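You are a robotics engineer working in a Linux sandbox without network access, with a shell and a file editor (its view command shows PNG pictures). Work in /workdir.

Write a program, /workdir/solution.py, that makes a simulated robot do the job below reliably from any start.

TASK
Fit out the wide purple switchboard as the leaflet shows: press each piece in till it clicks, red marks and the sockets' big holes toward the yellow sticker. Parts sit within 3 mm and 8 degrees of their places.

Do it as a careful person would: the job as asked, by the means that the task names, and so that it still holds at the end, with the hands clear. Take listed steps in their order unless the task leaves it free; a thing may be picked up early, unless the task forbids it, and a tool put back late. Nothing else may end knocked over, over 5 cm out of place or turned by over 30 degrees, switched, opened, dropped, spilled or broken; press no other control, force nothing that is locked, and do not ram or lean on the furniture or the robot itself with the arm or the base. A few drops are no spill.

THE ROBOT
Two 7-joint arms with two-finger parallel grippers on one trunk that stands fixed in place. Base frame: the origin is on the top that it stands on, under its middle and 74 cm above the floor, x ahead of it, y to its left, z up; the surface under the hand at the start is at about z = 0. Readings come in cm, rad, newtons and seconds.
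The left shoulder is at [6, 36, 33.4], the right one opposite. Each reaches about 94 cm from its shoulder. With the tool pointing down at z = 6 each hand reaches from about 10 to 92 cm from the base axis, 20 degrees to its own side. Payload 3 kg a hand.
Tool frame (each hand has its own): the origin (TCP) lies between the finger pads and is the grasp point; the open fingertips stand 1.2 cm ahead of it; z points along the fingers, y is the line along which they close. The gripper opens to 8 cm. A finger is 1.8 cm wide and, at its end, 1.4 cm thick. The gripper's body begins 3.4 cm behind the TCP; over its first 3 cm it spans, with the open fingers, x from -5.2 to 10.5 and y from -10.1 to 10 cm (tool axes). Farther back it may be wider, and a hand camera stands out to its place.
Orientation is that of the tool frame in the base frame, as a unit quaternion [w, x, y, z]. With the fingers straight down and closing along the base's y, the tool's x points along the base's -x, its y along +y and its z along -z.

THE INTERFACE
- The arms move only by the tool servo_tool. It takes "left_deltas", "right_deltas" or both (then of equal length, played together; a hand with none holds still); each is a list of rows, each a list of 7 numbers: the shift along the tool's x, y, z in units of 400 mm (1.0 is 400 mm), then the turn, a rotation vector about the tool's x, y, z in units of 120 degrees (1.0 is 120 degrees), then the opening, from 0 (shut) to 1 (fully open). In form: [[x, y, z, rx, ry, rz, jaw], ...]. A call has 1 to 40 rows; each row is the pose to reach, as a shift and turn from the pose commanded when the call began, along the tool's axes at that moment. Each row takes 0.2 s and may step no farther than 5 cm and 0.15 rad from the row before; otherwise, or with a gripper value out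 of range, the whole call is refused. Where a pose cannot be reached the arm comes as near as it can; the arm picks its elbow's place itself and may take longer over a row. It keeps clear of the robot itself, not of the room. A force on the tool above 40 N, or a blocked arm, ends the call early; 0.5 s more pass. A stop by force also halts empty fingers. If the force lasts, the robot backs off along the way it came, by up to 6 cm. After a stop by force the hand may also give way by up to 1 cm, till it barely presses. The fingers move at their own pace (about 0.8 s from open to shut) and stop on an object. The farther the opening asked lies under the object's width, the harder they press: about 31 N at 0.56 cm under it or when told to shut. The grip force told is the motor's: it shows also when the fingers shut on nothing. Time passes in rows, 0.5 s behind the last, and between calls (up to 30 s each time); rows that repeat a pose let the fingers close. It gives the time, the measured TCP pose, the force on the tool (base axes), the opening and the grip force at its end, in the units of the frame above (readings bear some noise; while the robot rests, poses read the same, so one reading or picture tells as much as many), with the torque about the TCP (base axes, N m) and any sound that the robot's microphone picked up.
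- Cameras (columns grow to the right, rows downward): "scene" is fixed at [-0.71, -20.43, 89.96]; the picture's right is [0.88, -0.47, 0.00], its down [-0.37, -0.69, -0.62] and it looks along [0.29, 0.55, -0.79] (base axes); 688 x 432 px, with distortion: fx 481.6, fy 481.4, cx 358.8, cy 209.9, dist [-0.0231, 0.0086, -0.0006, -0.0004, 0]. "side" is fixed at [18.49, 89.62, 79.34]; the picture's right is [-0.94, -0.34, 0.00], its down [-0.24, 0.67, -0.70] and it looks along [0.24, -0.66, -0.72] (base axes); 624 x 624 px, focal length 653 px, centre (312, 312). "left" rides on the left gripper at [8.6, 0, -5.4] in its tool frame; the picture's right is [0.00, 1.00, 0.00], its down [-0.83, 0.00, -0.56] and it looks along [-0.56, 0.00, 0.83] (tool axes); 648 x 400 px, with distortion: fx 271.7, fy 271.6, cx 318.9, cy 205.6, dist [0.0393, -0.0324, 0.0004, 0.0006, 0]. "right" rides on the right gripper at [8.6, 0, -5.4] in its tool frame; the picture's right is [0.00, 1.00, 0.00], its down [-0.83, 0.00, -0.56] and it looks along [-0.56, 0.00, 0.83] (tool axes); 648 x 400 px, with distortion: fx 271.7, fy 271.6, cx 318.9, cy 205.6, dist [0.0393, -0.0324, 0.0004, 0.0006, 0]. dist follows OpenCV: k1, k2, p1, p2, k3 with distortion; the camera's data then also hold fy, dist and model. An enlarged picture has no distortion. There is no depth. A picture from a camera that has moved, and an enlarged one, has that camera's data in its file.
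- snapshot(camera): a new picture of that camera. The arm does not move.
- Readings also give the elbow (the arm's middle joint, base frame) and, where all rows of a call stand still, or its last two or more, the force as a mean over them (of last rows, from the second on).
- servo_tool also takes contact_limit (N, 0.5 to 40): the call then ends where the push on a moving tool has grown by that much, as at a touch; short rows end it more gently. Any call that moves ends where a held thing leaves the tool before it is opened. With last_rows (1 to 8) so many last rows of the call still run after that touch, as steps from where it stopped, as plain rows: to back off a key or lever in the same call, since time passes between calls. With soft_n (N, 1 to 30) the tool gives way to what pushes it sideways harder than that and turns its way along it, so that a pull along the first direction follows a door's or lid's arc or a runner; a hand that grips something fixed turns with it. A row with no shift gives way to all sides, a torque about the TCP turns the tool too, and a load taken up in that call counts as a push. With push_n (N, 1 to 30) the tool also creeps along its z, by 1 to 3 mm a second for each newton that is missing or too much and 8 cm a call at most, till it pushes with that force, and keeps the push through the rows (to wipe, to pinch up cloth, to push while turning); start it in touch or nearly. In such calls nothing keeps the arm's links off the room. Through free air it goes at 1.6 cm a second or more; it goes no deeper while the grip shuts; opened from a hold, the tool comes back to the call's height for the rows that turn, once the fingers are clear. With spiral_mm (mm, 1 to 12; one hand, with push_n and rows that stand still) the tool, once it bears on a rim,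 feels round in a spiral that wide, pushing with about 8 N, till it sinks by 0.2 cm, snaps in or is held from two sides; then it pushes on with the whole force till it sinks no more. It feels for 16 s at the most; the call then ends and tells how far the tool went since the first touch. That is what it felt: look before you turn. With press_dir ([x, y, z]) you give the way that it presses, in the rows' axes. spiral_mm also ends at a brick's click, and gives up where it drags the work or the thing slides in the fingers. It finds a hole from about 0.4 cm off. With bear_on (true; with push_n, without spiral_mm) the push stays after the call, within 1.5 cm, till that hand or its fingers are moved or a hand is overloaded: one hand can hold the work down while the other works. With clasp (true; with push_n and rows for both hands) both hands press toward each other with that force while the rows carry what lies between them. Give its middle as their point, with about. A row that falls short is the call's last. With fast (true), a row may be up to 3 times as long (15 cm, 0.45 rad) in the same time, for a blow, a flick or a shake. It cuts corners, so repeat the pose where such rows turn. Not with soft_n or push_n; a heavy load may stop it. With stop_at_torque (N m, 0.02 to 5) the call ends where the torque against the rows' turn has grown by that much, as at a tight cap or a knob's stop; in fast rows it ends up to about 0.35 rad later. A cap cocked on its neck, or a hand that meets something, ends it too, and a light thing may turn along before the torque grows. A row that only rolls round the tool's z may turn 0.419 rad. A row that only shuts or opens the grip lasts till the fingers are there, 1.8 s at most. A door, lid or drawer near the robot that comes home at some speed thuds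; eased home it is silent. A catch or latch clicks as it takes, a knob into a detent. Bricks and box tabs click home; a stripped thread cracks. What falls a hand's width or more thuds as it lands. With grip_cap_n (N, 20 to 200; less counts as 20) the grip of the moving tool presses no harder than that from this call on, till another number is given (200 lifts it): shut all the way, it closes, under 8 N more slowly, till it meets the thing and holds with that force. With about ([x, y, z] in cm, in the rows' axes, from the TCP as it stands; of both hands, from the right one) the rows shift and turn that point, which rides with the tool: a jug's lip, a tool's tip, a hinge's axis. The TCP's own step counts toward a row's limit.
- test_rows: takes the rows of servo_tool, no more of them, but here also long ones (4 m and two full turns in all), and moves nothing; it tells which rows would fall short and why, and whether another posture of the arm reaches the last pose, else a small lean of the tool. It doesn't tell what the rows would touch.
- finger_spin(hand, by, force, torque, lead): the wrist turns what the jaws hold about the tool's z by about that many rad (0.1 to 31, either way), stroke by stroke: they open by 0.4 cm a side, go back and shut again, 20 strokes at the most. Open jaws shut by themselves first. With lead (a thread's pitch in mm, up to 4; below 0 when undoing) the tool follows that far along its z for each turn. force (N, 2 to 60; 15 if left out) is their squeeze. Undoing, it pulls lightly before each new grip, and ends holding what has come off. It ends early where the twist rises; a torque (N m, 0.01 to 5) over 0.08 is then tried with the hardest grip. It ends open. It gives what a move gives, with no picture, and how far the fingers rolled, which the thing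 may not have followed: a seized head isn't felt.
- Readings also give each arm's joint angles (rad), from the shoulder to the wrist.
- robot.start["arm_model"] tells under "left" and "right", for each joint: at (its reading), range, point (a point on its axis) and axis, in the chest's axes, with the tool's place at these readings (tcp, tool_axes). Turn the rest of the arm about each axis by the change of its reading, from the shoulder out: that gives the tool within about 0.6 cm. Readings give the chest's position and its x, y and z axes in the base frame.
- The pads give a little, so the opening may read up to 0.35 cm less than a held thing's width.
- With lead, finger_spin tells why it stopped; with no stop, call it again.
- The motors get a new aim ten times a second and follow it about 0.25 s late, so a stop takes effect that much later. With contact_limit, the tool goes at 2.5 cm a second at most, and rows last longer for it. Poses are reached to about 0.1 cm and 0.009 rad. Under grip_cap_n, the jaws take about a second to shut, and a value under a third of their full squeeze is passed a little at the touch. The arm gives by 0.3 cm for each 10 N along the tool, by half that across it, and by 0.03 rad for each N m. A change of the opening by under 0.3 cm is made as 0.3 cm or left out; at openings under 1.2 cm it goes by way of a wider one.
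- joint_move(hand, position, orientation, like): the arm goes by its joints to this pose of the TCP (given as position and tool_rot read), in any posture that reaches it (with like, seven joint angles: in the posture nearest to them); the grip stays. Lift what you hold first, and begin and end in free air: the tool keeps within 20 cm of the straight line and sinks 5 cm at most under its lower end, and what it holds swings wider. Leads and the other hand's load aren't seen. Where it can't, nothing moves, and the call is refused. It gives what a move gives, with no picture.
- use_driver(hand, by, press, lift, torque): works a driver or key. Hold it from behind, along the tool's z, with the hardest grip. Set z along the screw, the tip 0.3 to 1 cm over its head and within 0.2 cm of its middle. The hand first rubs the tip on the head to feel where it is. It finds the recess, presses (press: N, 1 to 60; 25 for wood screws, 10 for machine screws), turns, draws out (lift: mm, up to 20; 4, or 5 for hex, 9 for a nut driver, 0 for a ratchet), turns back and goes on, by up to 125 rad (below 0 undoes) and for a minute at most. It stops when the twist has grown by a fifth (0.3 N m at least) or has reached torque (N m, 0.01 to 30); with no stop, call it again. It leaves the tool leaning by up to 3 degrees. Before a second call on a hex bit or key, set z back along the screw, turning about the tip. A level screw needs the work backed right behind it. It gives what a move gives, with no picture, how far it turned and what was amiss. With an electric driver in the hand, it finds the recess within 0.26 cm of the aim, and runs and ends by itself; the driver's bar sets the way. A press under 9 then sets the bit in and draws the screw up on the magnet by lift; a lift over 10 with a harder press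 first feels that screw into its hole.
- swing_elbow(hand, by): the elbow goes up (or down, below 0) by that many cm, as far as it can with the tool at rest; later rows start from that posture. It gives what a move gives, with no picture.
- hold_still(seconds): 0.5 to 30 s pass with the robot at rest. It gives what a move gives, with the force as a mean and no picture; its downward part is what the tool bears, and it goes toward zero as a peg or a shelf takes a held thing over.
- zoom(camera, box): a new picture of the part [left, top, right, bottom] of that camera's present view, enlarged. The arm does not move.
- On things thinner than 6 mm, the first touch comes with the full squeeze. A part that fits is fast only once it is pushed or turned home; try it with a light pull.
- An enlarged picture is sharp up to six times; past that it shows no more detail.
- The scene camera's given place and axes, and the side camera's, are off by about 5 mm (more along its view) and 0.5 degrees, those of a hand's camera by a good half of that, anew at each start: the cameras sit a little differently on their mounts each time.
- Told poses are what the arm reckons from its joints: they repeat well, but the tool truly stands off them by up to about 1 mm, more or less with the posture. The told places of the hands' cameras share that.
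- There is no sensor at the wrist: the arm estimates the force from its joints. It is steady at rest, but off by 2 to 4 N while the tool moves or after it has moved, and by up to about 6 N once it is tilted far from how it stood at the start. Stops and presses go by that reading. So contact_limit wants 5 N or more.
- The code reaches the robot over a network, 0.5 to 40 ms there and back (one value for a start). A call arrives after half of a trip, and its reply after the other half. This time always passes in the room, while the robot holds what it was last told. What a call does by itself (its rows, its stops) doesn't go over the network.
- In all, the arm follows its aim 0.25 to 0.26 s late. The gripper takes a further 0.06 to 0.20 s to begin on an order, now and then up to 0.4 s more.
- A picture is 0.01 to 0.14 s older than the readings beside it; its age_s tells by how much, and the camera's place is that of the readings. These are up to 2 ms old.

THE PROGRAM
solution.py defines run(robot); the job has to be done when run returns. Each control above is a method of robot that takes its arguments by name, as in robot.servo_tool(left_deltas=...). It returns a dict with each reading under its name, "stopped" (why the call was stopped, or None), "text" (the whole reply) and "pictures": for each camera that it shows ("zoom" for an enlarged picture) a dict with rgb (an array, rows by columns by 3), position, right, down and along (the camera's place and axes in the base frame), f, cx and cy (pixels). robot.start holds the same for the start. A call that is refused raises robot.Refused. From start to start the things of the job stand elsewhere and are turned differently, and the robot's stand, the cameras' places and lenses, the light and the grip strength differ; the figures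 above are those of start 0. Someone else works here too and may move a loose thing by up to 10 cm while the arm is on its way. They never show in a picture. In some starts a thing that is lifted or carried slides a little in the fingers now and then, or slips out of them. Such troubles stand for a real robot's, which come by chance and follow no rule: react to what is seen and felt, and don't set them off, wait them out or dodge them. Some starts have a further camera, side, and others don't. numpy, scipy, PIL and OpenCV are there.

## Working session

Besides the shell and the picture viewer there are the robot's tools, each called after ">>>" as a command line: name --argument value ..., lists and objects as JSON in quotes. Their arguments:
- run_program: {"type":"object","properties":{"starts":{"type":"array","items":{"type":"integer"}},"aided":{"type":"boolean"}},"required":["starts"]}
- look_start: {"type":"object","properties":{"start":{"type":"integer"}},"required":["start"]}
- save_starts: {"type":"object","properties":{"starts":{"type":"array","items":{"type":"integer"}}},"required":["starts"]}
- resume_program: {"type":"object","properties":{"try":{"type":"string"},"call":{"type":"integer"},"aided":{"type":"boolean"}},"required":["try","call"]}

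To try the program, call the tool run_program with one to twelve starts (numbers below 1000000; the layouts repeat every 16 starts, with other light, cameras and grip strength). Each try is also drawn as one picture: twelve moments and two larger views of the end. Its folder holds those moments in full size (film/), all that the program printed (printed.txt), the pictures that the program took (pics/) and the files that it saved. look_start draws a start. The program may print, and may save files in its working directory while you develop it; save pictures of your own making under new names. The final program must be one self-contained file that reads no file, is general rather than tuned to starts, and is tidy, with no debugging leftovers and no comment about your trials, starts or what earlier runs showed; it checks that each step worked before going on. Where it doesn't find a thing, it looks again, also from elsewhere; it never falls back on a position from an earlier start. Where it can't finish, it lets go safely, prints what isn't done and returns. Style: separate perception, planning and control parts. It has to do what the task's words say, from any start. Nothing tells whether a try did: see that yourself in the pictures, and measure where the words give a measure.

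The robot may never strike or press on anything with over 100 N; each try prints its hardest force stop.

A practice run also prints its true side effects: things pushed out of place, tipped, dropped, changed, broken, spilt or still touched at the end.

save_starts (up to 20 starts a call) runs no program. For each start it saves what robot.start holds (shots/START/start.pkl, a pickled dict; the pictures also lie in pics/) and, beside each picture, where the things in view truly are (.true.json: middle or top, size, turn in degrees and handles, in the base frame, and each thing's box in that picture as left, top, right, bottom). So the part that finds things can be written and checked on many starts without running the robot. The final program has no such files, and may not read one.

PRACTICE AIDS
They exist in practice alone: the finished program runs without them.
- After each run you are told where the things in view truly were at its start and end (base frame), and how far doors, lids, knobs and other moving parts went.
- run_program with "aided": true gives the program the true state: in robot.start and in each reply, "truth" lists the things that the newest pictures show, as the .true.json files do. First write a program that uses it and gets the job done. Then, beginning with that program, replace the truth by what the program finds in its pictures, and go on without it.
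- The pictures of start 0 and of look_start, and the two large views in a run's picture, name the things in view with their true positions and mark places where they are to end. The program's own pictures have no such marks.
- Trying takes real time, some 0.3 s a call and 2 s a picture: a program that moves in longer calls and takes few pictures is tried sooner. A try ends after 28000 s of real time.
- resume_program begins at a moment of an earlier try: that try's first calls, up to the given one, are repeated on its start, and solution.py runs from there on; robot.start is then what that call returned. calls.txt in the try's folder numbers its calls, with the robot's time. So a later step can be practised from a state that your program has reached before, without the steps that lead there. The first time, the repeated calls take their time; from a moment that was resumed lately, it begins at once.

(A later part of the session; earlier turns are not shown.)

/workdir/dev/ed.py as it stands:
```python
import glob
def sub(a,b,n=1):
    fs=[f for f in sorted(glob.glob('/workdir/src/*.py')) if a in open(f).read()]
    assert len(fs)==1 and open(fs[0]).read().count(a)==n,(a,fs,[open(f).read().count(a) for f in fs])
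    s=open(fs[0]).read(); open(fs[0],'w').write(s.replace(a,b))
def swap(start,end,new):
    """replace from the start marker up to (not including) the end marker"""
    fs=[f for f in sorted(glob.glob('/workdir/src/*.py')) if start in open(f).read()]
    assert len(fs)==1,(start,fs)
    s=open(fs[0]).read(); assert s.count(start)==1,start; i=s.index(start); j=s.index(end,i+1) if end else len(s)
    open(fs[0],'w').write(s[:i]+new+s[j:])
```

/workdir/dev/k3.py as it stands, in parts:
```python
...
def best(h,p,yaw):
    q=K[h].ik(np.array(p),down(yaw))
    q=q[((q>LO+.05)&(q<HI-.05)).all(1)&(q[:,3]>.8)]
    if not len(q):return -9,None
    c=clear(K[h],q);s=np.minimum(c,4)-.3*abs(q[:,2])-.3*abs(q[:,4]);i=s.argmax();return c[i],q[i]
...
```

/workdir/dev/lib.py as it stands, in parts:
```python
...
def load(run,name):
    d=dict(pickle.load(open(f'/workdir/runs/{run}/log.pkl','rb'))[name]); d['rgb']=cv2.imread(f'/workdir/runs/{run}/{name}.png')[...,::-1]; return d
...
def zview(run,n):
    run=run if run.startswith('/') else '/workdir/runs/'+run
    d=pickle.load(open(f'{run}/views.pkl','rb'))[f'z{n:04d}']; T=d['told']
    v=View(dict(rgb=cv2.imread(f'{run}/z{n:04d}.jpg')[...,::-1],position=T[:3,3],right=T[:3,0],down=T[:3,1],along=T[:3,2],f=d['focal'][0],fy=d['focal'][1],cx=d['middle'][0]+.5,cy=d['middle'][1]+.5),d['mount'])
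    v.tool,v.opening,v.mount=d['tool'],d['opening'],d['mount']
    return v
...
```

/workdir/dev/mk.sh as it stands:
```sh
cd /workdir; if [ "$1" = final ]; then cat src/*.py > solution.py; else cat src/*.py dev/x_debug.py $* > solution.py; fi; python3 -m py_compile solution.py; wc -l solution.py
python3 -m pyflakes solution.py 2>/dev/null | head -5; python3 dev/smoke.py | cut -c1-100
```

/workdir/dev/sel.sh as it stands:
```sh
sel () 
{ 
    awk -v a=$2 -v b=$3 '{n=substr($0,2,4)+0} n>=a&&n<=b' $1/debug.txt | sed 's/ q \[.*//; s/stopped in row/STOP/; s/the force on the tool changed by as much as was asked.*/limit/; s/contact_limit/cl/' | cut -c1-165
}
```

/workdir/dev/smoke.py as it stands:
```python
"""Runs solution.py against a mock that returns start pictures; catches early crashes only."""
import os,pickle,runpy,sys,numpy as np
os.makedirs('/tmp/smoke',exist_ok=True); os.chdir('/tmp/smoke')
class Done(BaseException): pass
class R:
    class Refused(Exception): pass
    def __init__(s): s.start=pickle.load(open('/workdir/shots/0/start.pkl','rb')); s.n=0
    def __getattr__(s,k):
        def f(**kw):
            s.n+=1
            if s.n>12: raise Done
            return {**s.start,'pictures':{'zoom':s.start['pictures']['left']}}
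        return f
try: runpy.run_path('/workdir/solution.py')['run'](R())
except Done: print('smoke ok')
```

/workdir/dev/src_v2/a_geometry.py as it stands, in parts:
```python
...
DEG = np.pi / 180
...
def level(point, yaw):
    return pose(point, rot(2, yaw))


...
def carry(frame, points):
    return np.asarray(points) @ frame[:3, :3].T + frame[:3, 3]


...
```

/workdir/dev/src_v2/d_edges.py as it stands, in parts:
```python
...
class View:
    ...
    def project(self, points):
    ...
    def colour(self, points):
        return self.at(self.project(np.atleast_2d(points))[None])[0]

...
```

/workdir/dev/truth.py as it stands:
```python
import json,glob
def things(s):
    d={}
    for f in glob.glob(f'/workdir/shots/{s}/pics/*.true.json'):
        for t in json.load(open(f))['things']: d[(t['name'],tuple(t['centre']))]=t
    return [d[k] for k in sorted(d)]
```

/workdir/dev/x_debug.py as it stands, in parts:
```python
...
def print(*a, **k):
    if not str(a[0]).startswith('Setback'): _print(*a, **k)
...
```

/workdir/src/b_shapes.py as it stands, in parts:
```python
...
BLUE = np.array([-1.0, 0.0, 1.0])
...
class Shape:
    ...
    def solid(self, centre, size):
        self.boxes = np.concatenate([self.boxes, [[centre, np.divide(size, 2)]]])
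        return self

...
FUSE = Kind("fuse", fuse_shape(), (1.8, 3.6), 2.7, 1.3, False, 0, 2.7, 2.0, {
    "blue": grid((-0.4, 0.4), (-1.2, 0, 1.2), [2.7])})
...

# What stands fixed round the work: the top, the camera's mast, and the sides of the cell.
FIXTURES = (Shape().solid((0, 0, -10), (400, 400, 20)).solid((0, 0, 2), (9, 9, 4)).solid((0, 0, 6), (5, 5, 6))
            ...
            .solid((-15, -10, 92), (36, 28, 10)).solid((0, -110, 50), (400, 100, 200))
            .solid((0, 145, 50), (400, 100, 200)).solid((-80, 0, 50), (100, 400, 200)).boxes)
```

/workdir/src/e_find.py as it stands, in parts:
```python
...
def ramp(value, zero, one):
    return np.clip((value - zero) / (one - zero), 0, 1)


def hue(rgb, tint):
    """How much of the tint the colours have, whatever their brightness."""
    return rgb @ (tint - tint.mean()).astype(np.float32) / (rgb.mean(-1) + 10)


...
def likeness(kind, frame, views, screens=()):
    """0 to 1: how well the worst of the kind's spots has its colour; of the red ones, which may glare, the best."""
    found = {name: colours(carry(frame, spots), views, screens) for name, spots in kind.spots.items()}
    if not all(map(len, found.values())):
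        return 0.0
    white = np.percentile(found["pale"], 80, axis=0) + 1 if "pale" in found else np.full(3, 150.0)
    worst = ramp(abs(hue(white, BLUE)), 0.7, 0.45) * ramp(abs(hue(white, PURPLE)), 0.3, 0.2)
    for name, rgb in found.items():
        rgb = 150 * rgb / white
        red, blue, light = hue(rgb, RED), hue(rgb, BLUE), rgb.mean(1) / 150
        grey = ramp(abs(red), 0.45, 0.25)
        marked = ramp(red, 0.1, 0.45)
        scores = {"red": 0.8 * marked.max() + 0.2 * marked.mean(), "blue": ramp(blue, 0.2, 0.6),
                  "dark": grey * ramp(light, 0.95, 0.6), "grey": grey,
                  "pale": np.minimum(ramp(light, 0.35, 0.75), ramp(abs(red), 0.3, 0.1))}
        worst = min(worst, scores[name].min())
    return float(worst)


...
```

```bash
cd /workdir/dev; export OMP_NUM_THREADS=1; python3 - <<'EOF'
from ed import *
sub('''# What stands fixed round the work: the top, the camera's mast, and the sides of the cell.''','''# What the arms keep clear of round the work: the top, the camera's mast, the sides of the cell and its far corner.''')
sub('''.solid((-80, 0, 50), (100, 400, 200)).boxes)''','''.solid((-80, 0, 50), (100, 400, 200))
            .solid((96, 130, 14), (100, 100, 28)).boxes)''')
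EOF
sed -n '/^def is_known/,/^def has_gone/p;/^def stray_score/,/^def stray_again/p' ../src/e_find.py | head -5; grep -n "^def " ../src/e_find.py | tail -16; sed -n '/^def bore_shown/,$p' ../src/e_find.py | head -120
```

```text
def is_known(part, world):
    """Whether the part is just a second sighting of a loose or fitted one."""
    others = world.loose + [Part(place.kind, world.board @ pose(place.point)) for place in world.fitted]
    return any(np.linalg.norm((other.middle - part.middle)[:2]) < 1.2 for other in others
               if (other.kind in (KNOB, FUSE)) == (part.kind in (KNOB, FUSE)))
277:def nearby(things, point, reach=9):
282:def odd_spots(views, screens, board):
302:def colour_of_top(views, screens, board):
307:def tone(kind, frame, views, screens, top):
319:def glimpse(kind, point, views, screens, top):
331:def has_gone(part, sights):
341:def is_known(part, world):
348:def find_leads(views, screens, world):
361:def can_rest(kind, frame, things, world):
370:def stray_fits(kind, starts, views, screens, rating):
381:def bore_shown(frame, views, screens):
389:def stray_part(kind, fit, views, screens):
407:def stray_again(part, views, screens):
417:def part_astray(kind, point, views, world):
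444:def likeliest(parts, kinds):
456:def find_clutter(sights, fixed, world):
def bore_shown(frame, views, screens):
    """0 to 1: how well the bore of a knob at the frame shows in its underside."""
    underside = frame @ pose(turn=rot(1, np.pi))
    facing = [view for view in views if unit(view.eye - frame[:3, 3]) @ underside[:3, 2] > 0.25]
    fit = refine(KNOB_BORE, underside, facing, [0.1] * 3 + [0.01] * 3, (0.2, 0.1), screens, slack=0.05)
    return float(ramp(fit.support, 0.45, 0.8))


def stray_part(kind, fit, views, screens):
    """The part of the fit, turned as its marks tell where its face shows, and resting on or over the top."""
    frame, looks = raised(fit.frame, max(-lowest(fit.frame, kind.shape.boxes), 0)), 0.7
    facing = [view for view in views if unit(view.eye - carry(frame, Z * kind.top)) @ frame[:3, 2] > 0.3]
    if facing:
        turns = [fit.frame @ turn for turn in kind.turns()]
        scores = [np.median([likeness(kind, turn, [view], screens) for view in facing]) for turn in turns]
        shaded = tilt_of(frame) > 45 * DEG
        frame, looks = frame @ kind.turns()[np.argmax(scores)], max(*scores, looks * shaded)
    if facing and kind is KNOB:
        frame = refine(kind.shape, frame, facing, [0.001] * 5 + [0.3], (0.3, 0.15, 0.1), screens, frame[:3, :3]).frame
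    if kind is KNOB:
        looks *= ramp(tilt_of(frame) / DEG, 105, 95) * (1 - bore_shown(fit.frame @ kind.turned_over, views, screens))
        looks = max(looks, bore_shown(fit.frame, views, screens))
    outline = fit.support * ramp(fit.seen / np.sqrt(len(views)), 12, 30)
    return Part(kind, frame, outline * (0.3 + 0.7 * looks), fit.support)


def stray_again(part, views, screens):
    """The stray part as further close views show it. They may tell that a knob's ends were mixed up."""
    kind, doubt = part.kind, (0.2, 0.2, 0.1, 0.03, 0.03, 0.05)
    fit = refine(kind.contour, part.frame, views, doubt, (0.4, 0.25, 0.15, 0.1), screens, slack=0.08)
    frame = fit.frame if apart(fit.frame, part.frame)[0] > 0.3 else part.frame
    if kind is KNOB and bore_shown(fit.frame @ kind.turned_over, views, screens) > 0.5:
        frame = frame @ kind.turned_over
    return Part(kind, frame, fit.support if fit.seen else 1)


def part_astray(kind, point, views, world):
    """The part of this kind that lies near the point in any attitude, from close views from several sides."""
    things = world.large_things() + world.small_things()
    shape, screens, every_way = kind.contour, nearby(things, point), attitudes(kind, tuple(range(0, 181, 15)))

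    def rating(fit):
        return fit.seen * fit.support * can_rest(kind, fit.frame, things, world)

    starts = []
    for view in (views[0], views[-1]):
        frames = [pose(point) @ attitude for attitude in every_way]
        across = sweep(shape, frames, grid(span(2.4, 0.4), span(2.4, 0.4), [0]), [view], 0.5, keep=60)
        starts += sweep(shape, across, span(2.4, 0.3)[:, None] * unit(point - view.eye), views, 0.4, screens, keep=30)
    fits = stray_fits(kind, starts, views, screens, rating)
    best = max(fits, key=rating)
    if 0.4 < best.support < 0.9:
        frames = [pose(Part(kind, best.frame).middle) @ attitude for attitude in every_way]
        starts = sweep(shape, frames, grid(*[span(0.3, 0.3)] * 3), views, 0.3, screens, keep=40)
        fits += stray_fits(kind, starts, views, screens, rating)
    rated = []
    for fit in fits:
        part = stray_part(kind, fit, views, screens)
        part.score *= can_rest(kind, fit.frame, things, world)
        rated.append((part.score * fit.seen * (1 if part.stray else 1.2), part))
    return max(rated, key=lambda entry: entry[0])[1]


def likeliest(parts, kinds):
    """For each of the kinds the best of the parts that does not lie where a better one does."""
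    chosen, taken, wanted = [], [], list(kinds)
    for part in sorted(parts, key=lambda part: -part.score):
        if part.score > LIKELY and all(not other.covers(part.frame[:3, 3], 1.0) for other in taken):
            taken.append(part)
            if part.kind in wanted:
                wanted.remove(part.kind)
                chosen.append(part)
    return chosen


def find_clutter(sights, fixed, world):
    """Points where the strongly coloured things of other jobs may stand: no view shows the bare top behind them."""
    points = grid(np.arange(0, 68), np.arange(-45, 80), (2.5, 4, 5.5))
    views, screens = [view for views, _ in sights for view in views], [fingers for _, fingers in sights]
    known = fixed + world.large_things() + world.small_things()
    top = colour_of_top(views, known + screens, world.board)
    coloured, bare = np.zeros((2, len(points)), bool)
    for view in views:
        index = np.flatnonzero(view.shows(points) & ~bare)
        if len(index):
            rgb = view.colour(points[index]) / top
            strong = (np.ptp(rgb, axis=1) > 0.6 * rgb.mean(1) + 0.05) & (rgb[:, 1] < rgb.max(1))
            index, strong = (values[visible(points[index], view, screens)] for values in (index, strong))
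            bare[index[~strong]] = True
            index = index[strong]
            behind = view.eye + (points[index] - view.eye) * view.eye[2] / (view.eye[2] - points[index, 2:])
            explained = [hidden(behind, view.eye, frame, boxes, 1.2).any(1) for frame, boxes in known]
            coloured[index[~np.any(explained, axis=0)]] = True
    return points[coloured & ~bare]
```

```bash
cd /workdir/dev; export OMP_NUM_THREADS=1; python3 - <<'EOF'
from lib import *
run='041_start78'; V=pickle.load(open(f'/workdir/runs/{run}/views.pkl','rb')); ns=sorted(int(k[1:]) for k in V)
F=level((19.92,8.2,0),155.5*DEG); rows=[]
for last in (388,427):
    row=[]
    for n in [n for n in ns if n<=last][-4:]:
        v=zview(run,n); c=v.project(carry(F,Z*1.4)).astype(int); im=v.rgb[max(c[1]-90,0):c[1]+90,max(c[0]-90,0):c[0]+90,::-1].astype(np.uint8)
        row.append(cv2.resize(im,(260,260))); col=v.colour(carry(F,FUSE.spots['blue']))
        print(n,round(likeness(FUSE,F,[v]),2),hue(col,BLUE).round(2),col.mean(0).round())
    rows.append(np.hstack(row))
cv2.imwrite('lf.png',np.vstack(rows))
EOF
```

```text
382 0.44 [0.6  0.51 0.38 0.61 0.49 0.38] [ 87. 104. 147.]
384 0.02 [0.21 0.31 0.41 0.24 0.32 0.42] [117. 127. 163.]
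386 0.44 [0.56 0.48 0.42 0.54 0.45 0.38] [ 84.  99. 139.]
388 1.0 [0.77 0.8  0.81 0.79 0.78 0.8 ] [34. 53. 88.]
421 0.16 [0.39 0.31 0.26 0.42 0.35 0.27] [126. 140. 178.]
423 0.16 [0.26 0.35 0.45 0.32 0.4  0.48] [127. 143. 188.]
425 0.47 [0.48 0.44 0.41 0.44 0.43 0.39] [119. 137. 187.]
427 1.0 [0.73 0.75 0.75 0.71 0.66 0.61] [ 53.  73. 117.]
```

View /workdir/dev/lf.png

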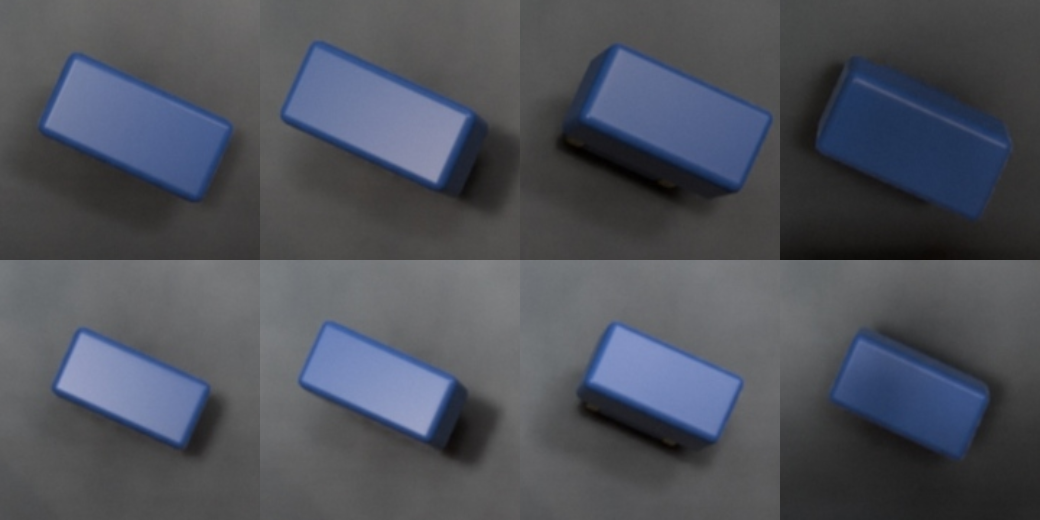

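```bash
cd /workdir/dev; export OMP_NUM_THREADS=1; python3 - <<'EOF'
from ed import *
sub('''"blue": ramp(blue, 0.2, 0.6),''','''"blue": ramp(blue.mean(), 0.2, 0.55),''')
sub('''    """0 to 1: how well the worst of the kind's spots has its colour; of the red ones, which may glare, the best."""''',
'''    """0 to 1: how well the worst of the kind's spots has its colour. Red and blue ones are allowed some glare."""''')
sub('''        scores = [np.median([likeness(kind, turn, [view], screens) for view in facing]) for turn in turns]
''','''        verdict = max if kind is FUSE else np.median
        scores = [verdict([likeness(kind, turn, [view], screens) for view in facing]) for turn in turns]
''')
EOF
cd ..; bash dev/mk.sh; cd runs;  . ../dev/sel.sh; grep "===========" 041_start82/debug.txt | cut -c1-14,47-200 | sed -n 5,8p; sel 041_start82 130 137 | cut -c1-14,22-140; grep -h "passed its limit" 041*/debug.txt | cut -c1-110
```

```text
2460 solution.py
Stopping: the left hand fell short.
Not fitted: socket, socket, regulator, fuse holder, switch, switch, switch, switch, switch, blank, n
[ 108 t 213.4 = fuse holder (-10.8, 3, -1.35) left from [33.  6.  0.] y-135.0 t0.0 cost 2.3 grasp 0.0 w 5.8 p0 r0 o0.0 sh0.0 direct (0.1s)
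[ 131 t 256.5 = switch (-7.2, -4, -1.35) left from [47.94 39.84 -0.  ] y7.2 t0.0 cost 2.2 grasp 0.0 w 5.8 p0 r0 o0.0 sh0.0 STAGE [33.  6.  0.] y45.1 t0.0 (15.9s)
[ 158 t 332.7 = switch (-7.2, -4, -1.35) left from [47.55 45.57  0.  ] y2.6 t0.0 cost 1.9 grasp 0.0 w 5.8 p0 r0 o0.0 sh0.0 STAGE [33.  6.  0.] y44.9 t0.0 (14.6s)
[ 170 t 384.3 = switch (-7.2, -4, -1.35) right from [33.  6.  0.] y44.9 t0.0 cost 5.7 grasp 2.8 w 5.8 p15 r0 o0.0 sh0.25 direct (0.7s)
[ 130 t 255.0  board_tracked [36.65 34.73  5.01] y-89.9 t0.2 sup 0.97 n 132 (0.0s)
[ 130 t 255.0  part_in_place [39.64 45.54  3.63] y-89.8 t0.3 sup 1.00 n 49 (0.1s)
[ 130 t 255.0  height_in_place fuse holder -0.003 (0.1s)
[ 131 t 256.5        servo l 4  [39.68 45.49 14.04] F [ 0.6 -1.3 -2.2] o 6.45  
[ 131 t 256.5  next_transfer =========== switch (-7.2, -4, -1.35) left from [47.94 39.84 -0.  ] y7.2 t0.0 cost 2.2 grasp 0.0 w 5.8 p0
[ 132 t 275.4        joint l 0  [47.96 39.84 14.05] F [ 0.8 -0.2  0.8] o 6.45  
[ 133 t 275.4  review switch [47.85 39.89  0.  ] y7.2 t0.0 (0.2s)
[ 134 t 276.6        servo l 1  [47.94 39.84 14.04] F [0.9 0.  0.8] o 7.05  
[ 135 t 281.0        servo l 19 {'cl': 12} [47.83 39.94  4.93] F [ 2.   0.5 -1.3] o 7.05  
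[ 136 t 283.2        servo l 10 {'cl': 12} [47.86 39.91  3.25] F [-0.1 -0.3  1.4] o 7.05 STOP 8 (left hand): limit
[ 136 t 283.2  !!!!!! SETBACK the fingers met something beside the switch
[ 137 t 284.9        servo l 5  [47.79 39.9  13.98] F [ 2.8  1.5 -1.6] o 7.05  
[ 159 t 313.4 r  309]       servo r 32 {'contact_limit': 28} [28.03 19.17  6.6 ] F [0.9 0.7 0.9] o 3.38 stoppe
[ 131 t 227.4 r  247]       servo r 32 {'contact_limit': 28} [27.98 16.72  6.62] F [-1.6 -0.3  3.1] o 3.38 sto
[ 164 t 318.3 r  387]       servo l 40 {'contact_limit': 28} [34.51 20.87  6.78] F [-2.5 -0.3  4.2] o 2.54 sto
[  92 t 176.7 r  211]       servo r 31 {'contact_limit': 28} [39.64 25.62  6.62] F [-0.8 -0.3  1. ] o 2.0 stop
[ 192 t 426.0 r  484]       servo r 32 {'contact_limit': 28} [32.73 42.45  6.78] F [-1.7  0.7 -0.5] o 3.4 stop
[ 230 t 514.4 r  549]       servo r 32 {'contact_limit': 28} [32.74 38.51  6.59] F [-1.5  0.   1. ] o 3.38 sto
[ 439 t 953.7 r  960]       servo r 30 {'contact_limit': 28} [39.79 26.17  8.46] F [-1.2  0.6  2.8] o 0.0 stop
```

>>> run_program --starts '[76,92,94,72,73,74,75,77,79,80,81,83]'

```text
start 76: the program ran to its end; ended at 2582 s after 1062 calls; force stops 1, the hardest at 40 N; side effects: none; picture: runs/042_start76/film.png
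truly, at the start (base frame, cm): wide purple switchboard middle [31.3, 11.5, 2.5], turned -94.0 degrees; clip-in switch middle [14.7, 6.2, 1.1], turned 67.0 degrees; clip-in switch middle [17.0, 23.8, 1.1], turned 122.0 degrees; clip-in switch middle [40.5, 33.3, 1.1], turned 8.0 degrees; clip-in switch middle [57.9, 36.6, 1.1], turned -52.0 degrees; clip-in switch middle [24.2, 35.6, 1.1], turned 59.0 degrees; clip-in blank middle [33.7, 33.4, 0.9], turned 156.0 degrees; neon indicator middle [16.7, -16.2, 1.1], turned -109.0 degrees; clip-in socket middle [2.6, -11.4, 0.8], turned 167.0 degrees; clip-in socket middle [12.5, 14.7, 0.8], turned 30.0 degrees; fan regulator middle [32.2, -11.0, 2.0], turned -22.0 degrees; fuse holder middle [31.0, -19.8, 0.9], turned 23.0 degrees; regulator knob middle [24.2, -14.8, 0.9], turned 28.0 degrees; blue fuse middle [7.9, 22.9, 1.4], turned 101.0 degrees; switchboard leaflet middle [56.9, 9.5, 13.3], turned -90.0 degrees; long side middle [45.0, 51.0, 2.0], turned -2.0 degrees
truly, at the end (base frame, cm): wide purple switchboard middle [31.3, 11.6, 2.5], turned -94.0 degrees; clip-in switch middle [27.3, 11.9, 4.7], turned -94.0 degrees; clip-in switch middle [27.6, 15.5, 4.7], turned -94.0 degrees; clip-in switch middle [27.8, 19.1, 4.7], turned -94.0 degrees; clip-in switch middle [64.3, 34.1, 1.1], turned -44.0 degrees; clip-in switch middle [27.1, 8.3, 4.7], turned -93.0 degrees; clip-in blank middle [33.7, 33.4, 0.9], turned 156.0 degrees; neon indicator middle [16.7, -16.2, 1.1], turned -109.0 degrees; clip-in socket middle [34.2, 9.6, 4.6], turned -94.0 degrees; clip-in socket middle [34.7, 16.5, 4.6], turned -94.0 degrees; fan regulator middle [33.7, 2.3, 4.6], turned -94.0 degrees; fuse holder middle [35.1, 22.2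, 4.5], turned 86.0 degrees; regulator knob middle [24.2, -14.8, 0.9], turned 28.0 degrees; blue fuse middle [7.9, 22.9, 1.4], turned 101.0 degrees
Stopping: test time is up.
Not fitted: switch, blank, neon indicator, knob, fuse.

start 92: the program ran to its end; ended at 910 s after 471 calls; force stops 0; side effects: none; picture: runs/042_start92/film.png
truly, at the start (base frame, cm): wide purple switchboard middle [31.3, 11.6, 2.5], turned -94.0 degrees; clip-in switch middle [14.7, 6.2, 1.1], turned 67.0 degrees; clip-in switch middle [16.9, 23.8, 1.1], turned 122.0 degrees; clip-in switch middle [40.5, 33.3, 1.1], turned 8.0 degrees; clip-in switch middle [57.8, 36.6, 1.1], turned -52.0 degrees; clip-in switch middle [24.2, 35.6, 1.1], turned 59.0 degrees; clip-in blank middle [33.6, 33.4, 0.9], turned 156.0 degrees; neon indicator middle [16.7, -16.2, 1.1], turned -109.0 degrees; clip-in socket middle [2.6, -11.4, 0.8], turned 167.0 degrees; clip-in socket middle [12.5, 14.8, 0.8], turned 30.0 degrees; fan regulator middle [32.2, -11.0, 2.0], turned -22.0 degrees; fuse holder middle [31.0, -19.7, 0.9], turned 23.0 degrees; regulator knob middle [24.2, -14.8, 0.9], turned 28.0 degrees; blue fuse middle [7.9, 22.9, 1.4], turned 101.0 degrees; switchboard leaflet middle [56.9, 9.5, 13.3], turned -90.0 degrees; long side middle [45.0, 57.5, 2.0], turned 2.0 degrees
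truly, at the end (base frame, cm): wide purple switchboard middle [31.9, 11.6, 2.5], turned -94.0 degrees; clip-in switch middle [28.1, 15.5, 4.7], turned -94.0 degrees; clip-in switch middle [27.9, 11.9, 4.7], turned -94.0 degrees; clip-in switch middle [28.4, 19.1, 4.7], turned -94.0 degrees; clip-in switch middle [27.4, 4.7, 4.7], turned -94.0 degrees; clip-in switch middle [27.6, 8.3, 4.7], turned -94.0 degrees; clip-in blank middle [27.1, 1.2, 4.5], turned 86.0 degrees; neon indicator middle [28.6, 22.7, 4.7], turned -94.0 degrees; clip-in socket middle [34.7, 9.6, 4.6], turned -94.0 degrees; clip-in socket middle [35.2, 16.5, 4.6], turned -94.0 degrees; fan regulator middle [34.2, 2.4, 4.6], turned -94.0 degrees; fuse holder middle [35.6, 22.2, 4.5], turned -94.0 degrees; regulator knob middle [34.2, 2.4, 6.3], turned -94.0 degrees; blue fuse middle [35.7, 22.2, 5.4], turned 86.0 degrees
All parts are fitted.

start 94: the program ran to its end; ended at 982 s after 485 calls; force stops 1, the hardest at 40 N; side effects: none; picture: runs/042_start94/film.png
truly, at the start (base frame, cm): wide purple switchboard middle [31.5, 9.5, 2.5], turned -90.0 degrees; clip-in switch middle [31.3, 34.1, 1.1], turned -178.0 degrees; clip-in switch middle [57.1, 38.0, 1.1], turned -105.0 degrees; clip-in switch middle [39.4, 29.4, 1.1], turned -107.0 degrees; clip-in switch middle [17.9, 27.9, 1.1], turned 46.0 degrees; clip-in switch middle [24.1, 36.7, 1.1], turned 72.0 degrees; clip-in blank middle [43.0, 22.7, 0.9], turned -177.0 degrees; neon indicator middle [41.9, -21.8, 1.1], turned 72.0 degrees; clip-in socket middle [17.2, -12.4, 0.8], turned -69.0 degrees; clip-in socket middle [34.1, -10.5, 0.8], turned 75.0 degrees; fan regulator middle [27.9, -19.8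, 2.0], turned 144.0 degrees; fuse holder middle [41.7, -10.9, 0.9], turned -176.0 degrees; regulator knob middle [24.2, -12.1, 0.9], turned 15.0 degrees; blue fuse middle [14.7, -0.4, 1.4], turned -20.0 degrees; switchboard leaflet middle [56.9, 9.5, 13.3], turned -90.0 degrees; long side middle [45.0, 51.0, 2.0], turned -2.0 degrees
truly, at the end (base frame, cm): wide purple switchboard middle [31.9, 9.7, 2.5], turned -90.0 degrees; clip-in switch middle [27.9, 13.2, 4.7], turned -90.0 degrees; clip-in switch middle [27.9, 9.6, 4.7], turned -90.0 degrees; clip-in switch middle [27.9, 16.8, 4.7], turned -90.0 degrees; clip-in switch middle [27.9, 6.0, 4.7], turned -90.0 degrees; clip-in switch middle [27.9, 2.4, 4.7], turned -89.0 degrees; clip-in blank middle [27.9, -1.2, 4.5], turned -90.0 degrees; neon indicator middle [27.9, 20.4, 4.7], turned 90.0 degrees; clip-in socket middle [34.9, 14.8, 4.6], turned -90.0 degrees; clip-in socket middle [34.9, 7.9, 4.6], turned -90.0 degrees; fan regulator middle [34.9, 0.6, 4.6], turned -90.0 degrees; fuse holder middle [34.9, 20.5, 4.5], turned -90.0 degrees; regulator knob middle [34.9, 0.6, 6.3], turned -88.0 degrees; blue fuse middle [35.0, 20.5, 5.4], turned 90.0 degrees
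All parts are fitted.

start 72: the program ran to its end; ended at 777 s after 413 calls; force stops 1, the hardest at 40 N; side effects: none; picture: runs/042_start72/film.png
truly, at the start (base frame, cm): wide purple switchboard middle [35.4, 12.9, 2.5], turned -90.0 degrees; clip-in switch middle [29.1, 34.3, 1.1], turned -6.0 degrees; clip-in switch middle [21.2, 39.1, 1.1], turned -166.0 degrees; clip-in switch middle [56.7, 41.6, 1.1], turned -43.0 degrees; clip-in switch middle [13.1, 15.7, 1.1], turned -172.0 degrees; clip-in switch middle [24.3, 30.8, 1.1], turned -179.0 degrees; clip-in blank middle [41.5, 32.5, 0.9], turned -84.0 degrees; neon indicator middle [45.3, -5.6, 1.1], turned 120.0 degrees; clip-in socket middle [39.1, -16.7, 0.8], turned -1.0 degrees; clip-in socket middle [18.1, -1.0, 0.8], turned 159.0 degrees; fan regulator middle [54.8, -14.2, 2.0], turned -149.0 degrees; fuse holder middle [32.7, -7.2, 0.9], turned 77.0 degrees; regulator knob middle [23.7, 20.7, 0.9], turned -46.0 degrees; blue fuse middle [31.6, -17.6, 1.4], turned 31.0 degrees; switchboard leaflet middle [61.9, 14.5, 13.3], turned -90.0 degrees; long side middle [50.0, 56.0, 2.0], turned -2.0 degrees
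truly, at the end (base frame, cm): wide purple switchboard middle [35.9, 12.9, 2.5], turned -89.0 degrees; clip-in switch middle [31.8, 20.0, 4.7], turned -89.0 degrees; clip-in switch middle [32.1, 5.6, 4.7], turned -89.0 degrees; clip-in switch middle [32.0, 9.2, 4.7], turned -88.0 degrees; clip-in switch middle [31.9, 12.8, 4.7], turned -89.0 degrees; clip-in switch middle [31.9, 16.4, 4.7], turned -89.0 degrees; clip-in blank middle [32.2, 2.0, 4.5], turned -89.0 degrees; neon indicator middle [31.7, 23.6, 4.7], turned 92.0 degrees; clip-in socket middle [39.0, 11.2, 4.6], turned -88.0 degrees; clip-in socket middle [38.8, 18.1, 4.6], turned -88.0 degrees; fan regulator middle [39.2, 3.9, 4.6], turned -89.0 degrees; fuse holder middle [38.7, 23.8, 4.5], turned 91.0 degrees; regulator knob middle [39.2, 3.9, 6.3], turned -87.0 degrees; blue fuse middle [38.7, 23.8, 5.4], turned -89.0 degrees
All parts are fitted.

start 73: the program ran to its end; ended at 663 s after 356 calls; force stops 1, the hardest at 40 N; side effects: none; picture: runs/042_start73/film.png
truly, at the start (base frame, cm): wide purple switchboard middle [40.8, 10.9, 2.5], turned -88.0 degrees; clip-in switch middle [17.6, 26.3, 1.1], turned 170.0 degrees; clip-in switch middle [25.2, -1.2, 1.1], turned 5.0 degrees; clip-in switch middle [49.4, 32.2, 1.1], turned 2.0 degrees; clip-in switch middle [28.2, 29.4, 1.1], turned 78.0 degrees; clip-in switch middle [23.1, 16.0, 1.1], turned 164.0 degrees; clip-in blank middle [28.3, 36.5, 0.9], turned -77.0 degrees; neon indicator middle [6.7, -7.4, 1.1], turned 33.0 degrees; clip-in socket middle [28.2, -19.3, 0.8], turned -169.0 degrees; clip-in socket middle [38.0, -8.3, 0.8], turned -90.0 degrees; fan regulator middle [45.7, -10.7, 2.0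], turned -99.0 degrees; fuse holder middle [17.8, 3.9, 0.9], turned -22.0 degrees; regulator knob middle [37.2, -22.5, 0.9], turned 89.0 degrees; blue fuse middle [24.2, -8.9, 1.4], turned -55.0 degrees; switchboard leaflet middle [61.2, 6.1, 13.3], turned -90.0 degrees; yellow lamp dome middle [44.0, -30.0, 2.9], turned -90.0 degrees
truly, at the end (base frame, cm): wide purple switchboard middle [41.2, 10.9, 2.5], turned -88.0 degrees; clip-in switch middle [37.4, 3.5, 4.7], turned -88.0 degrees; clip-in switch middle [37.3, 7.1, 4.7], turned -88.0 degrees; clip-in switch middle [37.2, 10.7, 4.7], turned -88.0 degrees; clip-in switch middle [37.0, 14.3, 4.7], turned -88.0 degrees; clip-in switch middle [36.9, 17.9, 4.7], turned -88.0 degrees; clip-in blank middle [37.6, 0.0, 4.5], turned 92.0 degrees; neon indicator middle [36.7, 21.5, 4.7], turned -88.0 degrees; clip-in socket middle [43.9, 16.1, 4.6], turned -88.0 degrees; clip-in socket middle [44.2, 9.2, 4.6], turned -88.0 degrees; fan regulator middle [44.5, 1.9, 4.6], turned -88.0 degrees; fuse holder middle [43.7, 21.8, 4.5], turned -88.0 degrees; regulator knob middle [44.5, 1.9, 6.3], turned -89.0 degrees; blue fuse middle [43.8, 21.8, 5.4], turned -88.0 degrees
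All parts are fitted.

start 74: the program ran to its end; ended at 860 s after 427 calls; force stops 2, the hardest at 40 N; side effects: none; picture: runs/042_start74/film.png
truly, at the start (base frame, cm): wide purple switchboard middle [36.5, 24.5, 2.5], turned -90.0 degrees; clip-in switch middle [17.3, 47.7, 1.1], turned -108.0 degrees; clip-in switch middle [32.2, 45.6, 1.1], turned 110.0 degrees; clip-in switch middle [39.8, 44.5, 1.1], turned -6.0 degrees; clip-in switch middle [19.6, 29.2, 1.1], turned 52.0 degrees; clip-in switch middle [38.3, 52.1, 1.1], turned -92.0 degrees; clip-in blank middle [47.7, 50.6, 0.9], turned -30.0 degrees; neon indicator middle [15.5, -10.5, 1.1], turned 16.0 degrees; clip-in socket middle [29.1, -7.3, 0.8], turned 172.0 degrees; clip-in socket middle [29.2, 4.6, 0.8], turned 39.0 degrees; fan regulator middle [46.1, 4.1, 2.0], turned 43.0 degrees; fuse holder middle [15.7, 7.4, 0.9], turned 47.0 degrees; regulator knob middle [37.3, 2.2, 0.9], turned -6.0 degrees; blue fuse middle [19.0, -1.2, 1.4], turned -109.0 degrees; switchboard leaflet middle [61.9, 24.5, 13.3], turned -90.0 degrees; long side middle [50.0, 66.0, 2.0], turned -2.0 degrees
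truly, at the end (base frame, cm): wide purple switchboard middle [36.8, 24.7, 2.5], turned -91.0 degrees; clip-in switch middle [32.7, 17.5, 4.7], turned -91.0 degrees; clip-in switch middle [32.8, 24.7, 4.7], turned -90.0 degrees; clip-in switch middle [32.8, 28.3, 4.7], turned -91.0 degrees; clip-in switch middle [32.9, 31.9, 4.7], turned -91.0 degrees; clip-in switch middle [32.8, 21.1, 4.7], turned -91.0 degrees; clip-in blank middle [32.7, 13.9, 4.5], turned -91.0 degrees; neon indicator middle [32.9, 35.5, 4.7], turned 89.0 degrees; clip-in socket middle [39.8, 29.8, 4.6], turned -91.0 degrees; clip-in socket middle [39.8, 22.9, 4.6], turned -90.0 degrees; fan regulator middle [39.7, 15.6, 4.6], turned -91.0 degrees; fuse holder middle [39.9, 35.5, 4.5], turned -91.0 degrees; regulator knob middle [39.7, 15.6, 6.3], turned -92.0 degrees; blue fuse middle [39.9, 35.5, 5.4], turned -90.0 degrees
All parts are fitted.

start 75: the program ran to its end; ended at 600 s after 350 calls; force stops 0; side effects: none; picture: runs/042_start75/film.png
truly, at the start (base frame, cm): wide purple switchboard middle [37.8, 7.7, 2.5], turned -95.0 degrees; clip-in switch middle [25.0, 1.8, 1.1], turned -164.0 degrees; clip-in switch middle [23.3, 33.3, 1.1], turned -173.0 degrees; clip-in switch middle [22.9, 12.1, 1.1], turned 124.0 degrees; clip-in switch middle [21.7, 21.7, 1.1], turned 167.0 degrees; clip-in switch middle [41.5, 30.2, 1.1], turned -147.0 degrees; clip-in blank middle [43.9, 40.6, 0.9], turned 120.0 degrees; neon indicator middle [9.5, 4.7, 1.1], turned -171.0 degrees; clip-in socket middle [26.0, -13.7, 0.8], turned 52.0 degrees; clip-in socket middle [14.3, -15.2, 0.8], turned 29.0 degrees; fan regulator middle [43.6, -12.0, 2.0], turned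 72.0 degrees; fuse holder middle [41.8, -22.7, 0.9], turned 79.0 degrees; regulator knob middle [35.9, -14.6, 0.9], turned 66.0 degrees; blue fuse middle [11.8, 21.7, 1.4], turned -76.0 degrees; switchboard leaflet middle [61.4, 11.5, 13.3], turned -92.0 degrees; long side middle [50.0, 51.0, 2.0], turned -2.0 degrees
truly, at the end (base frame, cm): wide purple switchboard middle [38.1, 7.7, 2.5], turned -94.0 degrees; clip-in switch middle [34.1, 8.0, 4.7], turned -94.0 degrees; clip-in switch middle [33.9, 4.4, 4.7], turned -94.0 degrees; clip-in switch middle [33.6, 0.8, 4.7], turned -94.0 degrees; clip-in switch middle [34.4, 11.6, 4.7], turned -94.0 degrees; clip-in switch middle [34.7, 15.2, 4.7], turned -94.0 degrees; clip-in blank middle [33.4, -2.8, 4.5], turned -94.0 degrees; neon indicator middle [34.9, 18.8, 4.7], turned -95.0 degrees; clip-in socket middle [41.5, 12.6, 4.6], turned -94.0 degrees; clip-in socket middle [41.0, 5.7, 4.6], turned -94.0 degrees; fan regulator middle [40.5, -1.6, 4.6], turned -95.0 degrees; fuse holder middle [41.9, 18.3, 4.5], turned -94.0 degrees; regulator knob middle [40.5, -1.6, 6.3], turned -94.0 degrees; blue fuse middle [42.0, 18.3, 5.4], turned -94.0 degrees
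All parts are fitted.

start 77: the program ran to its end; ended at 1008 s after 505 calls; force stops 0; side effects: none; picture: runs/042_start77/film.png
truly, at the start (base frame, cm): wide purple switchboard middle [30.4, 10.4, 2.5], turned -88.0 degrees; clip-in switch middle [30.6, 32.4, 1.1], turned -70.0 degrees; clip-in switch middle [14.3, 8.6, 1.1], turned -105.0 degrees; clip-in switch middle [12.6, 15.8, 1.1], turned 0.0 degrees; clip-in switch middle [39.7, 33.3, 1.1], turned -30.0 degrees; clip-in switch middle [19.8, 38.0, 1.1], turned 49.0 degrees; clip-in blank middle [12.2, 25.0, 0.9], turned -20.0 degrees; neon indicator middle [39.3, -21.1, 1.1], turned 166.0 degrees; clip-in socket middle [14.7, -23.5, 0.8], turned 138.0 degrees; clip-in socket middle [11.6, -0.6, 0.8], turned 120.0 degrees; fan regulator middle [50.3, -13.8, 2.0], turned 7.0 degrees; fuse holder middle [4.7, -13.2, 0.9], turned 60.0 degrees; regulator knob middle [26.5, -13.7, 0.9], turned -115.0 degrees; blue fuse middle [19.4, -11.4, 1.4], turned -144.0 degrees; switchboard leaflet middle [54.9, 14.6, 13.3], turned -86.0 degrees; long side middle [45.0, 51.0, 2.0], turned -2.0 degrees
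truly, at the end (base frame, cm): wide purple switchboard middle [30.8, 10.4, 2.5], turned -88.0 degrees; clip-in switch middle [26.5, 17.5, 4.7], turned -89.0 degrees; clip-in switch middle [26.6, 13.9, 4.7], turned -88.0 degrees; clip-in switch middle [26.9, 6.7, 4.7], turned -88.0 degrees; clip-in switch middle [26.8, 10.3, 4.7], turned -89.0 degrees; clip-in switch middle [27.0, 3.1, 4.7], turned -88.0 degrees; clip-in blank middle [27.1, -0.5, 4.5], turned 92.0 degrees; neon indicator middle [26.4, 21.1, 4.7], turned -88.0 degrees; clip-in socket middle [33.8, 8.7, 4.6], turned -88.0 degrees; clip-in socket middle [33.6, 15.6, 4.6], turned -88.0 degrees; fan regulator middle [34.0, 1.4, 4.6], turned -88.0 degrees; fuse holder middle [33.4, 21.3, 4.5], turned 92.0 degrees; regulator knob middle [34.0, 1.4, 6.3], turned -89.0 degrees; blue fuse middle [33.4, 21.3, 5.4], turned -89.0 degrees
All parts are fitted.

start 79: the program ran to its end; ended at 743 s after 399 calls; force stops 0; side effects: none; picture: runs/042_start79/film.png
truly, at the start (base frame, cm): wide purple switchboard middle [36.5, 14.5, 2.5], turned -90.0 degrees; clip-in switch middle [13.7, 22.7, 1.1], turned 64.0 degrees; clip-in switch middle [31.8, 38.3, 1.1], turned -63.0 degrees; clip-in switch middle [53.9, 41.1, 1.1], turned -169.0 degrees; clip-in switch middle [47.7, 7.8, 1.1], turned -175.0 degrees; clip-in switch middle [23.7, 38.4, 1.1], turned -86.0 degrees; clip-in blank middle [43.2, 39.4, 0.9], turned -64.0 degrees; neon indicator middle [12.9, -11.0, 1.1], turned -153.0 degrees; clip-in socket middle [17.4, -0.4, 0.8], turned -101.0 degrees; clip-in socket middle [35.9, -6.1, 0.8], turned 130.0 degrees; fan regulator middle [45.6, -6.2, 2.0], turned -97.0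 degrees; fuse holder middle [42.6, -18.9, 0.9], turned 106.0 degrees; regulator knob middle [20.2, -8.7, 0.9], turned -119.0 degrees; blue fuse middle [24.4, 10.5, 1.4], turned 69.0 degrees; switchboard leaflet middle [61.2, 14.9, 13.3], turned -91.0 degrees; long side middle [50.0, 56.0, 2.0], turned -2.0 degrees
truly, at the end (base frame, cm): wide purple switchboard middle [36.8, 14.5, 2.5], turned -90.0 degrees; clip-in switch middle [32.8, 14.5, 4.7], turned -90.0 degrees; clip-in switch middle [32.8, 21.7, 4.7], turned -90.0 degrees; clip-in switch middle [32.9, 7.3, 4.7], turned -90.0 degrees; clip-in switch middle [32.8, 18.1, 4.7], turned -89.0 degrees; clip-in switch middle [32.8, 10.9, 4.7], turned -89.0 degrees; clip-in blank middle [32.9, 3.7, 4.5], turned -90.0 degrees; neon indicator middle [32.8, 25.3, 4.7], turned -89.0 degrees; clip-in socket middle [39.8, 19.7, 4.6], turned -90.0 degrees; clip-in socket middle [39.8, 12.8, 4.6], turned -90.0 degrees; fan regulator middle [39.9, 5.5, 4.6], turned -90.0 degrees; fuse holder middle [39.8, 25.4, 4.5], turned 90.0 degrees; regulator knob middle [39.9, 5.5, 6.3], turned -90.0 degrees; blue fuse middle [39.8, 25.4, 5.4], turned 90.0 degrees
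All parts are fitted.

start 80: the program ran to its end; ended at 903 s after 479 calls; force stops 3, the hardest at 40 N; side effects: none; picture: runs/042_start80/film.png
truly, at the start (base frame, cm): wide purple switchboard middle [37.7, 25.7, 2.5], turned -93.0 degrees; clip-in switch middle [21.5, 39.4, 1.1], turned 59.0 degrees; clip-in switch middle [47.3, 49.3, 1.1], turned -97.0 degrees; clip-in switch middle [23.5, 32.2, 1.1], turned 116.0 degrees; clip-in switch middle [15.0, 25.2, 1.1], turned -74.0 degrees; clip-in switch middle [34.8, 48.4, 1.1], turned -159.0 degrees; clip-in blank middle [59.0, 53.4, 0.9], turned -113.0 degrees; neon indicator middle [21.4, 17.1, 1.1], turned 142.0 degrees; clip-in socket middle [25.5, 2.1, 0.8], turned 50.0 degrees; clip-in socket middle [36.7, 4.8, 0.8], turned 32.0 degrees; fan regulator middle [10.4, 9.7, 2.0], turned 147.0 degrees; fuse holder middle [45.2, -4.4, 0.9], turned 110.0 degrees; regulator knob middle [21.8, 25.5, 0.9], turned -139.0 degrees; blue fuse middle [23.3, 11.0, 1.4], turned -75.0 degrees; long side middle [50.0, 66.0, 2.0], turned -2.0 degrees; long side middle [50.0, 72.5, 2.0], turned 2.0 degrees
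truly, at the end (base frame, cm): wide purple switchboard middle [37.9, 26.0, 2.5], turned -93.0 degrees; clip-in switch middle [33.9, 26.3, 4.7], turned -93.0 degrees; clip-in switch middle [33.5, 19.1, 4.7], turned -93.0 degrees; clip-in switch middle [34.1, 29.9, 4.7], turned -93.0 degrees; clip-in switch middle [34.3, 33.5, 4.7], turned -93.0 degrees; clip-in switch middle [33.7, 22.7, 4.7], turned -93.0 degrees; clip-in blank middle [33.3, 15.5, 4.5], turned -94.0 degrees; neon indicator middle [34.5, 37.0, 4.7], turned 87.0 degrees; clip-in socket middle [41.2, 31.0, 4.6], turned -93.0 degrees; clip-in socket middle [40.8, 24.1, 4.6], turned -93.0 degrees; fan regulator middle [40.4, 16.8, 4.6], turned -93.0 degrees; fuse holder middle [41.5, 36.7, 4.5], turned 87.0 degrees; regulator knob middle [40.4, 16.8, 6.3], turned -93.0 degrees; blue fuse middle [41.5, 36.7, 5.4], turned -93.0 degrees
All parts are fitted.

start 81: the program ran to its end; ended at 699 s after 410 calls; force stops 1, the hardest at 40 N; side effects: none; picture: runs/042_start81/film.png
truly, at the start (base frame, cm): wide purple switchboard middle [33.3, 8.8, 2.5], turned -86.0 degrees; clip-in switch middle [18.8, 10.2, 1.1], turned 53.0 degrees; clip-in switch middle [28.7, 35.7, 1.1], turned -10.0 degrees; clip-in switch middle [36.5, 30.3, 1.1], turned -104.0 degrees; clip-in switch middle [38.2, 39.4, 1.1], turned -50.0 degrees; clip-in switch middle [16.5, 18.2, 1.1], turned 76.0 degrees; clip-in blank middle [55.1, 32.8, 0.9], turned -150.0 degrees; neon indicator middle [17.4, 2.0, 1.1], turned 52.0 degrees; clip-in socket middle [22.2, -11.8, 0.8], turned -69.0 degrees; clip-in socket middle [30.3, -12.0, 0.8], turned -87.0 degrees; fan regulator middle [39.7,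 -12.2, 2.0], turned -164.0 degrees; fuse holder middle [41.2, -22.2, 0.9], turned 45.0 degrees; regulator knob middle [16.7, 24.1, 0.9], turned 169.0 degrees; blue fuse middle [7.6, 11.1, 1.4], turned -140.0 degrees; switchboard leaflet middle [54.9, 6.3, 13.3], turned -89.0 degrees; long side middle [45.0, 51.0, 2.0], turned -2.0 degrees
truly, at the end (base frame, cm): wide purple switchboard middle [33.6, 8.8, 2.5], turned -85.0 degrees; clip-in switch middle [29.9, 4.8, 4.7], turned -85.0 degrees; clip-in switch middle [29.3, 12.0, 4.7], turned -86.0 degrees; clip-in switch middle [29.0, 15.6, 4.7], turned -85.0 degrees; clip-in switch middle [29.6, 8.4, 4.7], turned -85.0 degrees; clip-in switch middle [30.2, 1.3, 4.7], turned -85.0 degrees; clip-in blank middle [30.5, -2.3, 4.5], turned 95.0 degrees; neon indicator middle [28.7, 19.2, 4.7], turned 95.0 degrees; clip-in socket middle [36.2, 14.1, 4.6], turned -85.0 degrees; clip-in socket middle [36.8, 7.2, 4.6], turned -85.0 degrees; fan regulator middle [37.4, 0.0, 4.6], turned -85.0 degrees; fuse holder middle [35.7, 19.8, 4.5], turned 95.0 degrees; regulator knob middle [37.4, 0.0, 6.3], turned -86.0 degrees; blue fuse middle [35.7, 19.8, 5.4], turned 94.0 degrees
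All parts are fitted.

start 83: the program ran to its end; ended at 818 s after 435 calls; force stops 1, the hardest at 40 N; side effects: none; picture: runs/042_start83/film.png
truly, at the start (base frame, cm): wide purple switchboard middle [35.8, 13.2, 2.5], turned -89.0 degrees; clip-in switch middle [17.4, 20.2, 1.1], turned -79.0 degrees; clip-in switch middle [17.0, 13.4, 1.1], turned 118.0 degrees; clip-in switch middle [47.7, 6.9, 1.1], turned -178.0 degrees; clip-in switch middle [39.6, 32.5, 1.1], turned -18.0 degrees; clip-in switch middle [20.0, 26.9, 1.1], turned -160.0 degrees; clip-in blank middle [54.3, 42.6, 0.9], turned 32.0 degrees; neon indicator middle [27.9, -5.4, 1.1], turned -93.0 degrees; clip-in socket middle [53.4, -15.2, 0.8], turned 55.0 degrees; clip-in socket middle [24.8, -12.5, 0.8], turned 1.0 degrees; fan regulator middle [39.7, -10.4, 2.0], turned 93.0 degrees; fuse holder middle [12.7, 1.0, 0.9], turned 117.0 degrees; regulator knob middle [47.0, -1.9, 0.9], turned 80.0 degrees; blue fuse middle [24.1, 10.2, 1.4], turned 147.0 degrees; switchboard leaflet middle [61.9, 14.5, 13.3], turned -90.0 degrees; long side middle [50.0, 56.0, 2.0], turned -2.0 degrees
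truly, at the end (base frame, cm): wide purple switchboard middle [36.3, 13.3, 2.5], turned -89.0 degrees; clip-in switch middle [32.2, 20.4, 4.7], turned -89.0 degrees; clip-in switch middle [32.3, 13.2, 4.7], turned -89.0 degrees; clip-in switch middle [32.3, 16.8, 4.7], turned -89.0 degrees; clip-in switch middle [32.4, 6.0, 4.7], turned -89.0 degrees; clip-in switch middle [32.3, 9.6, 4.7], turned -89.0 degrees; clip-in blank middle [32.4, 2.4, 4.5], turned 90.0 degrees; neon indicator middle [32.2, 24.0, 4.7], turned -89.0 degrees; clip-in socket middle [39.3, 11.5, 4.6], turned -89.0 degrees; clip-in socket middle [39.2, 18.4, 4.6], turned -89.0 degrees; fan regulator middle [39.4, 4.2, 4.6], turned -89.0 degrees; fuse holder middle [39.2, 24.1, 4.5], turned -89.0 degrees; regulator knob middle [39.4, 4.2, 6.3], turned -89.0 degrees; blue fuse middle [39.2, 24.1, 5.4], turned 91.0 degrees
All parts are fitted.
```

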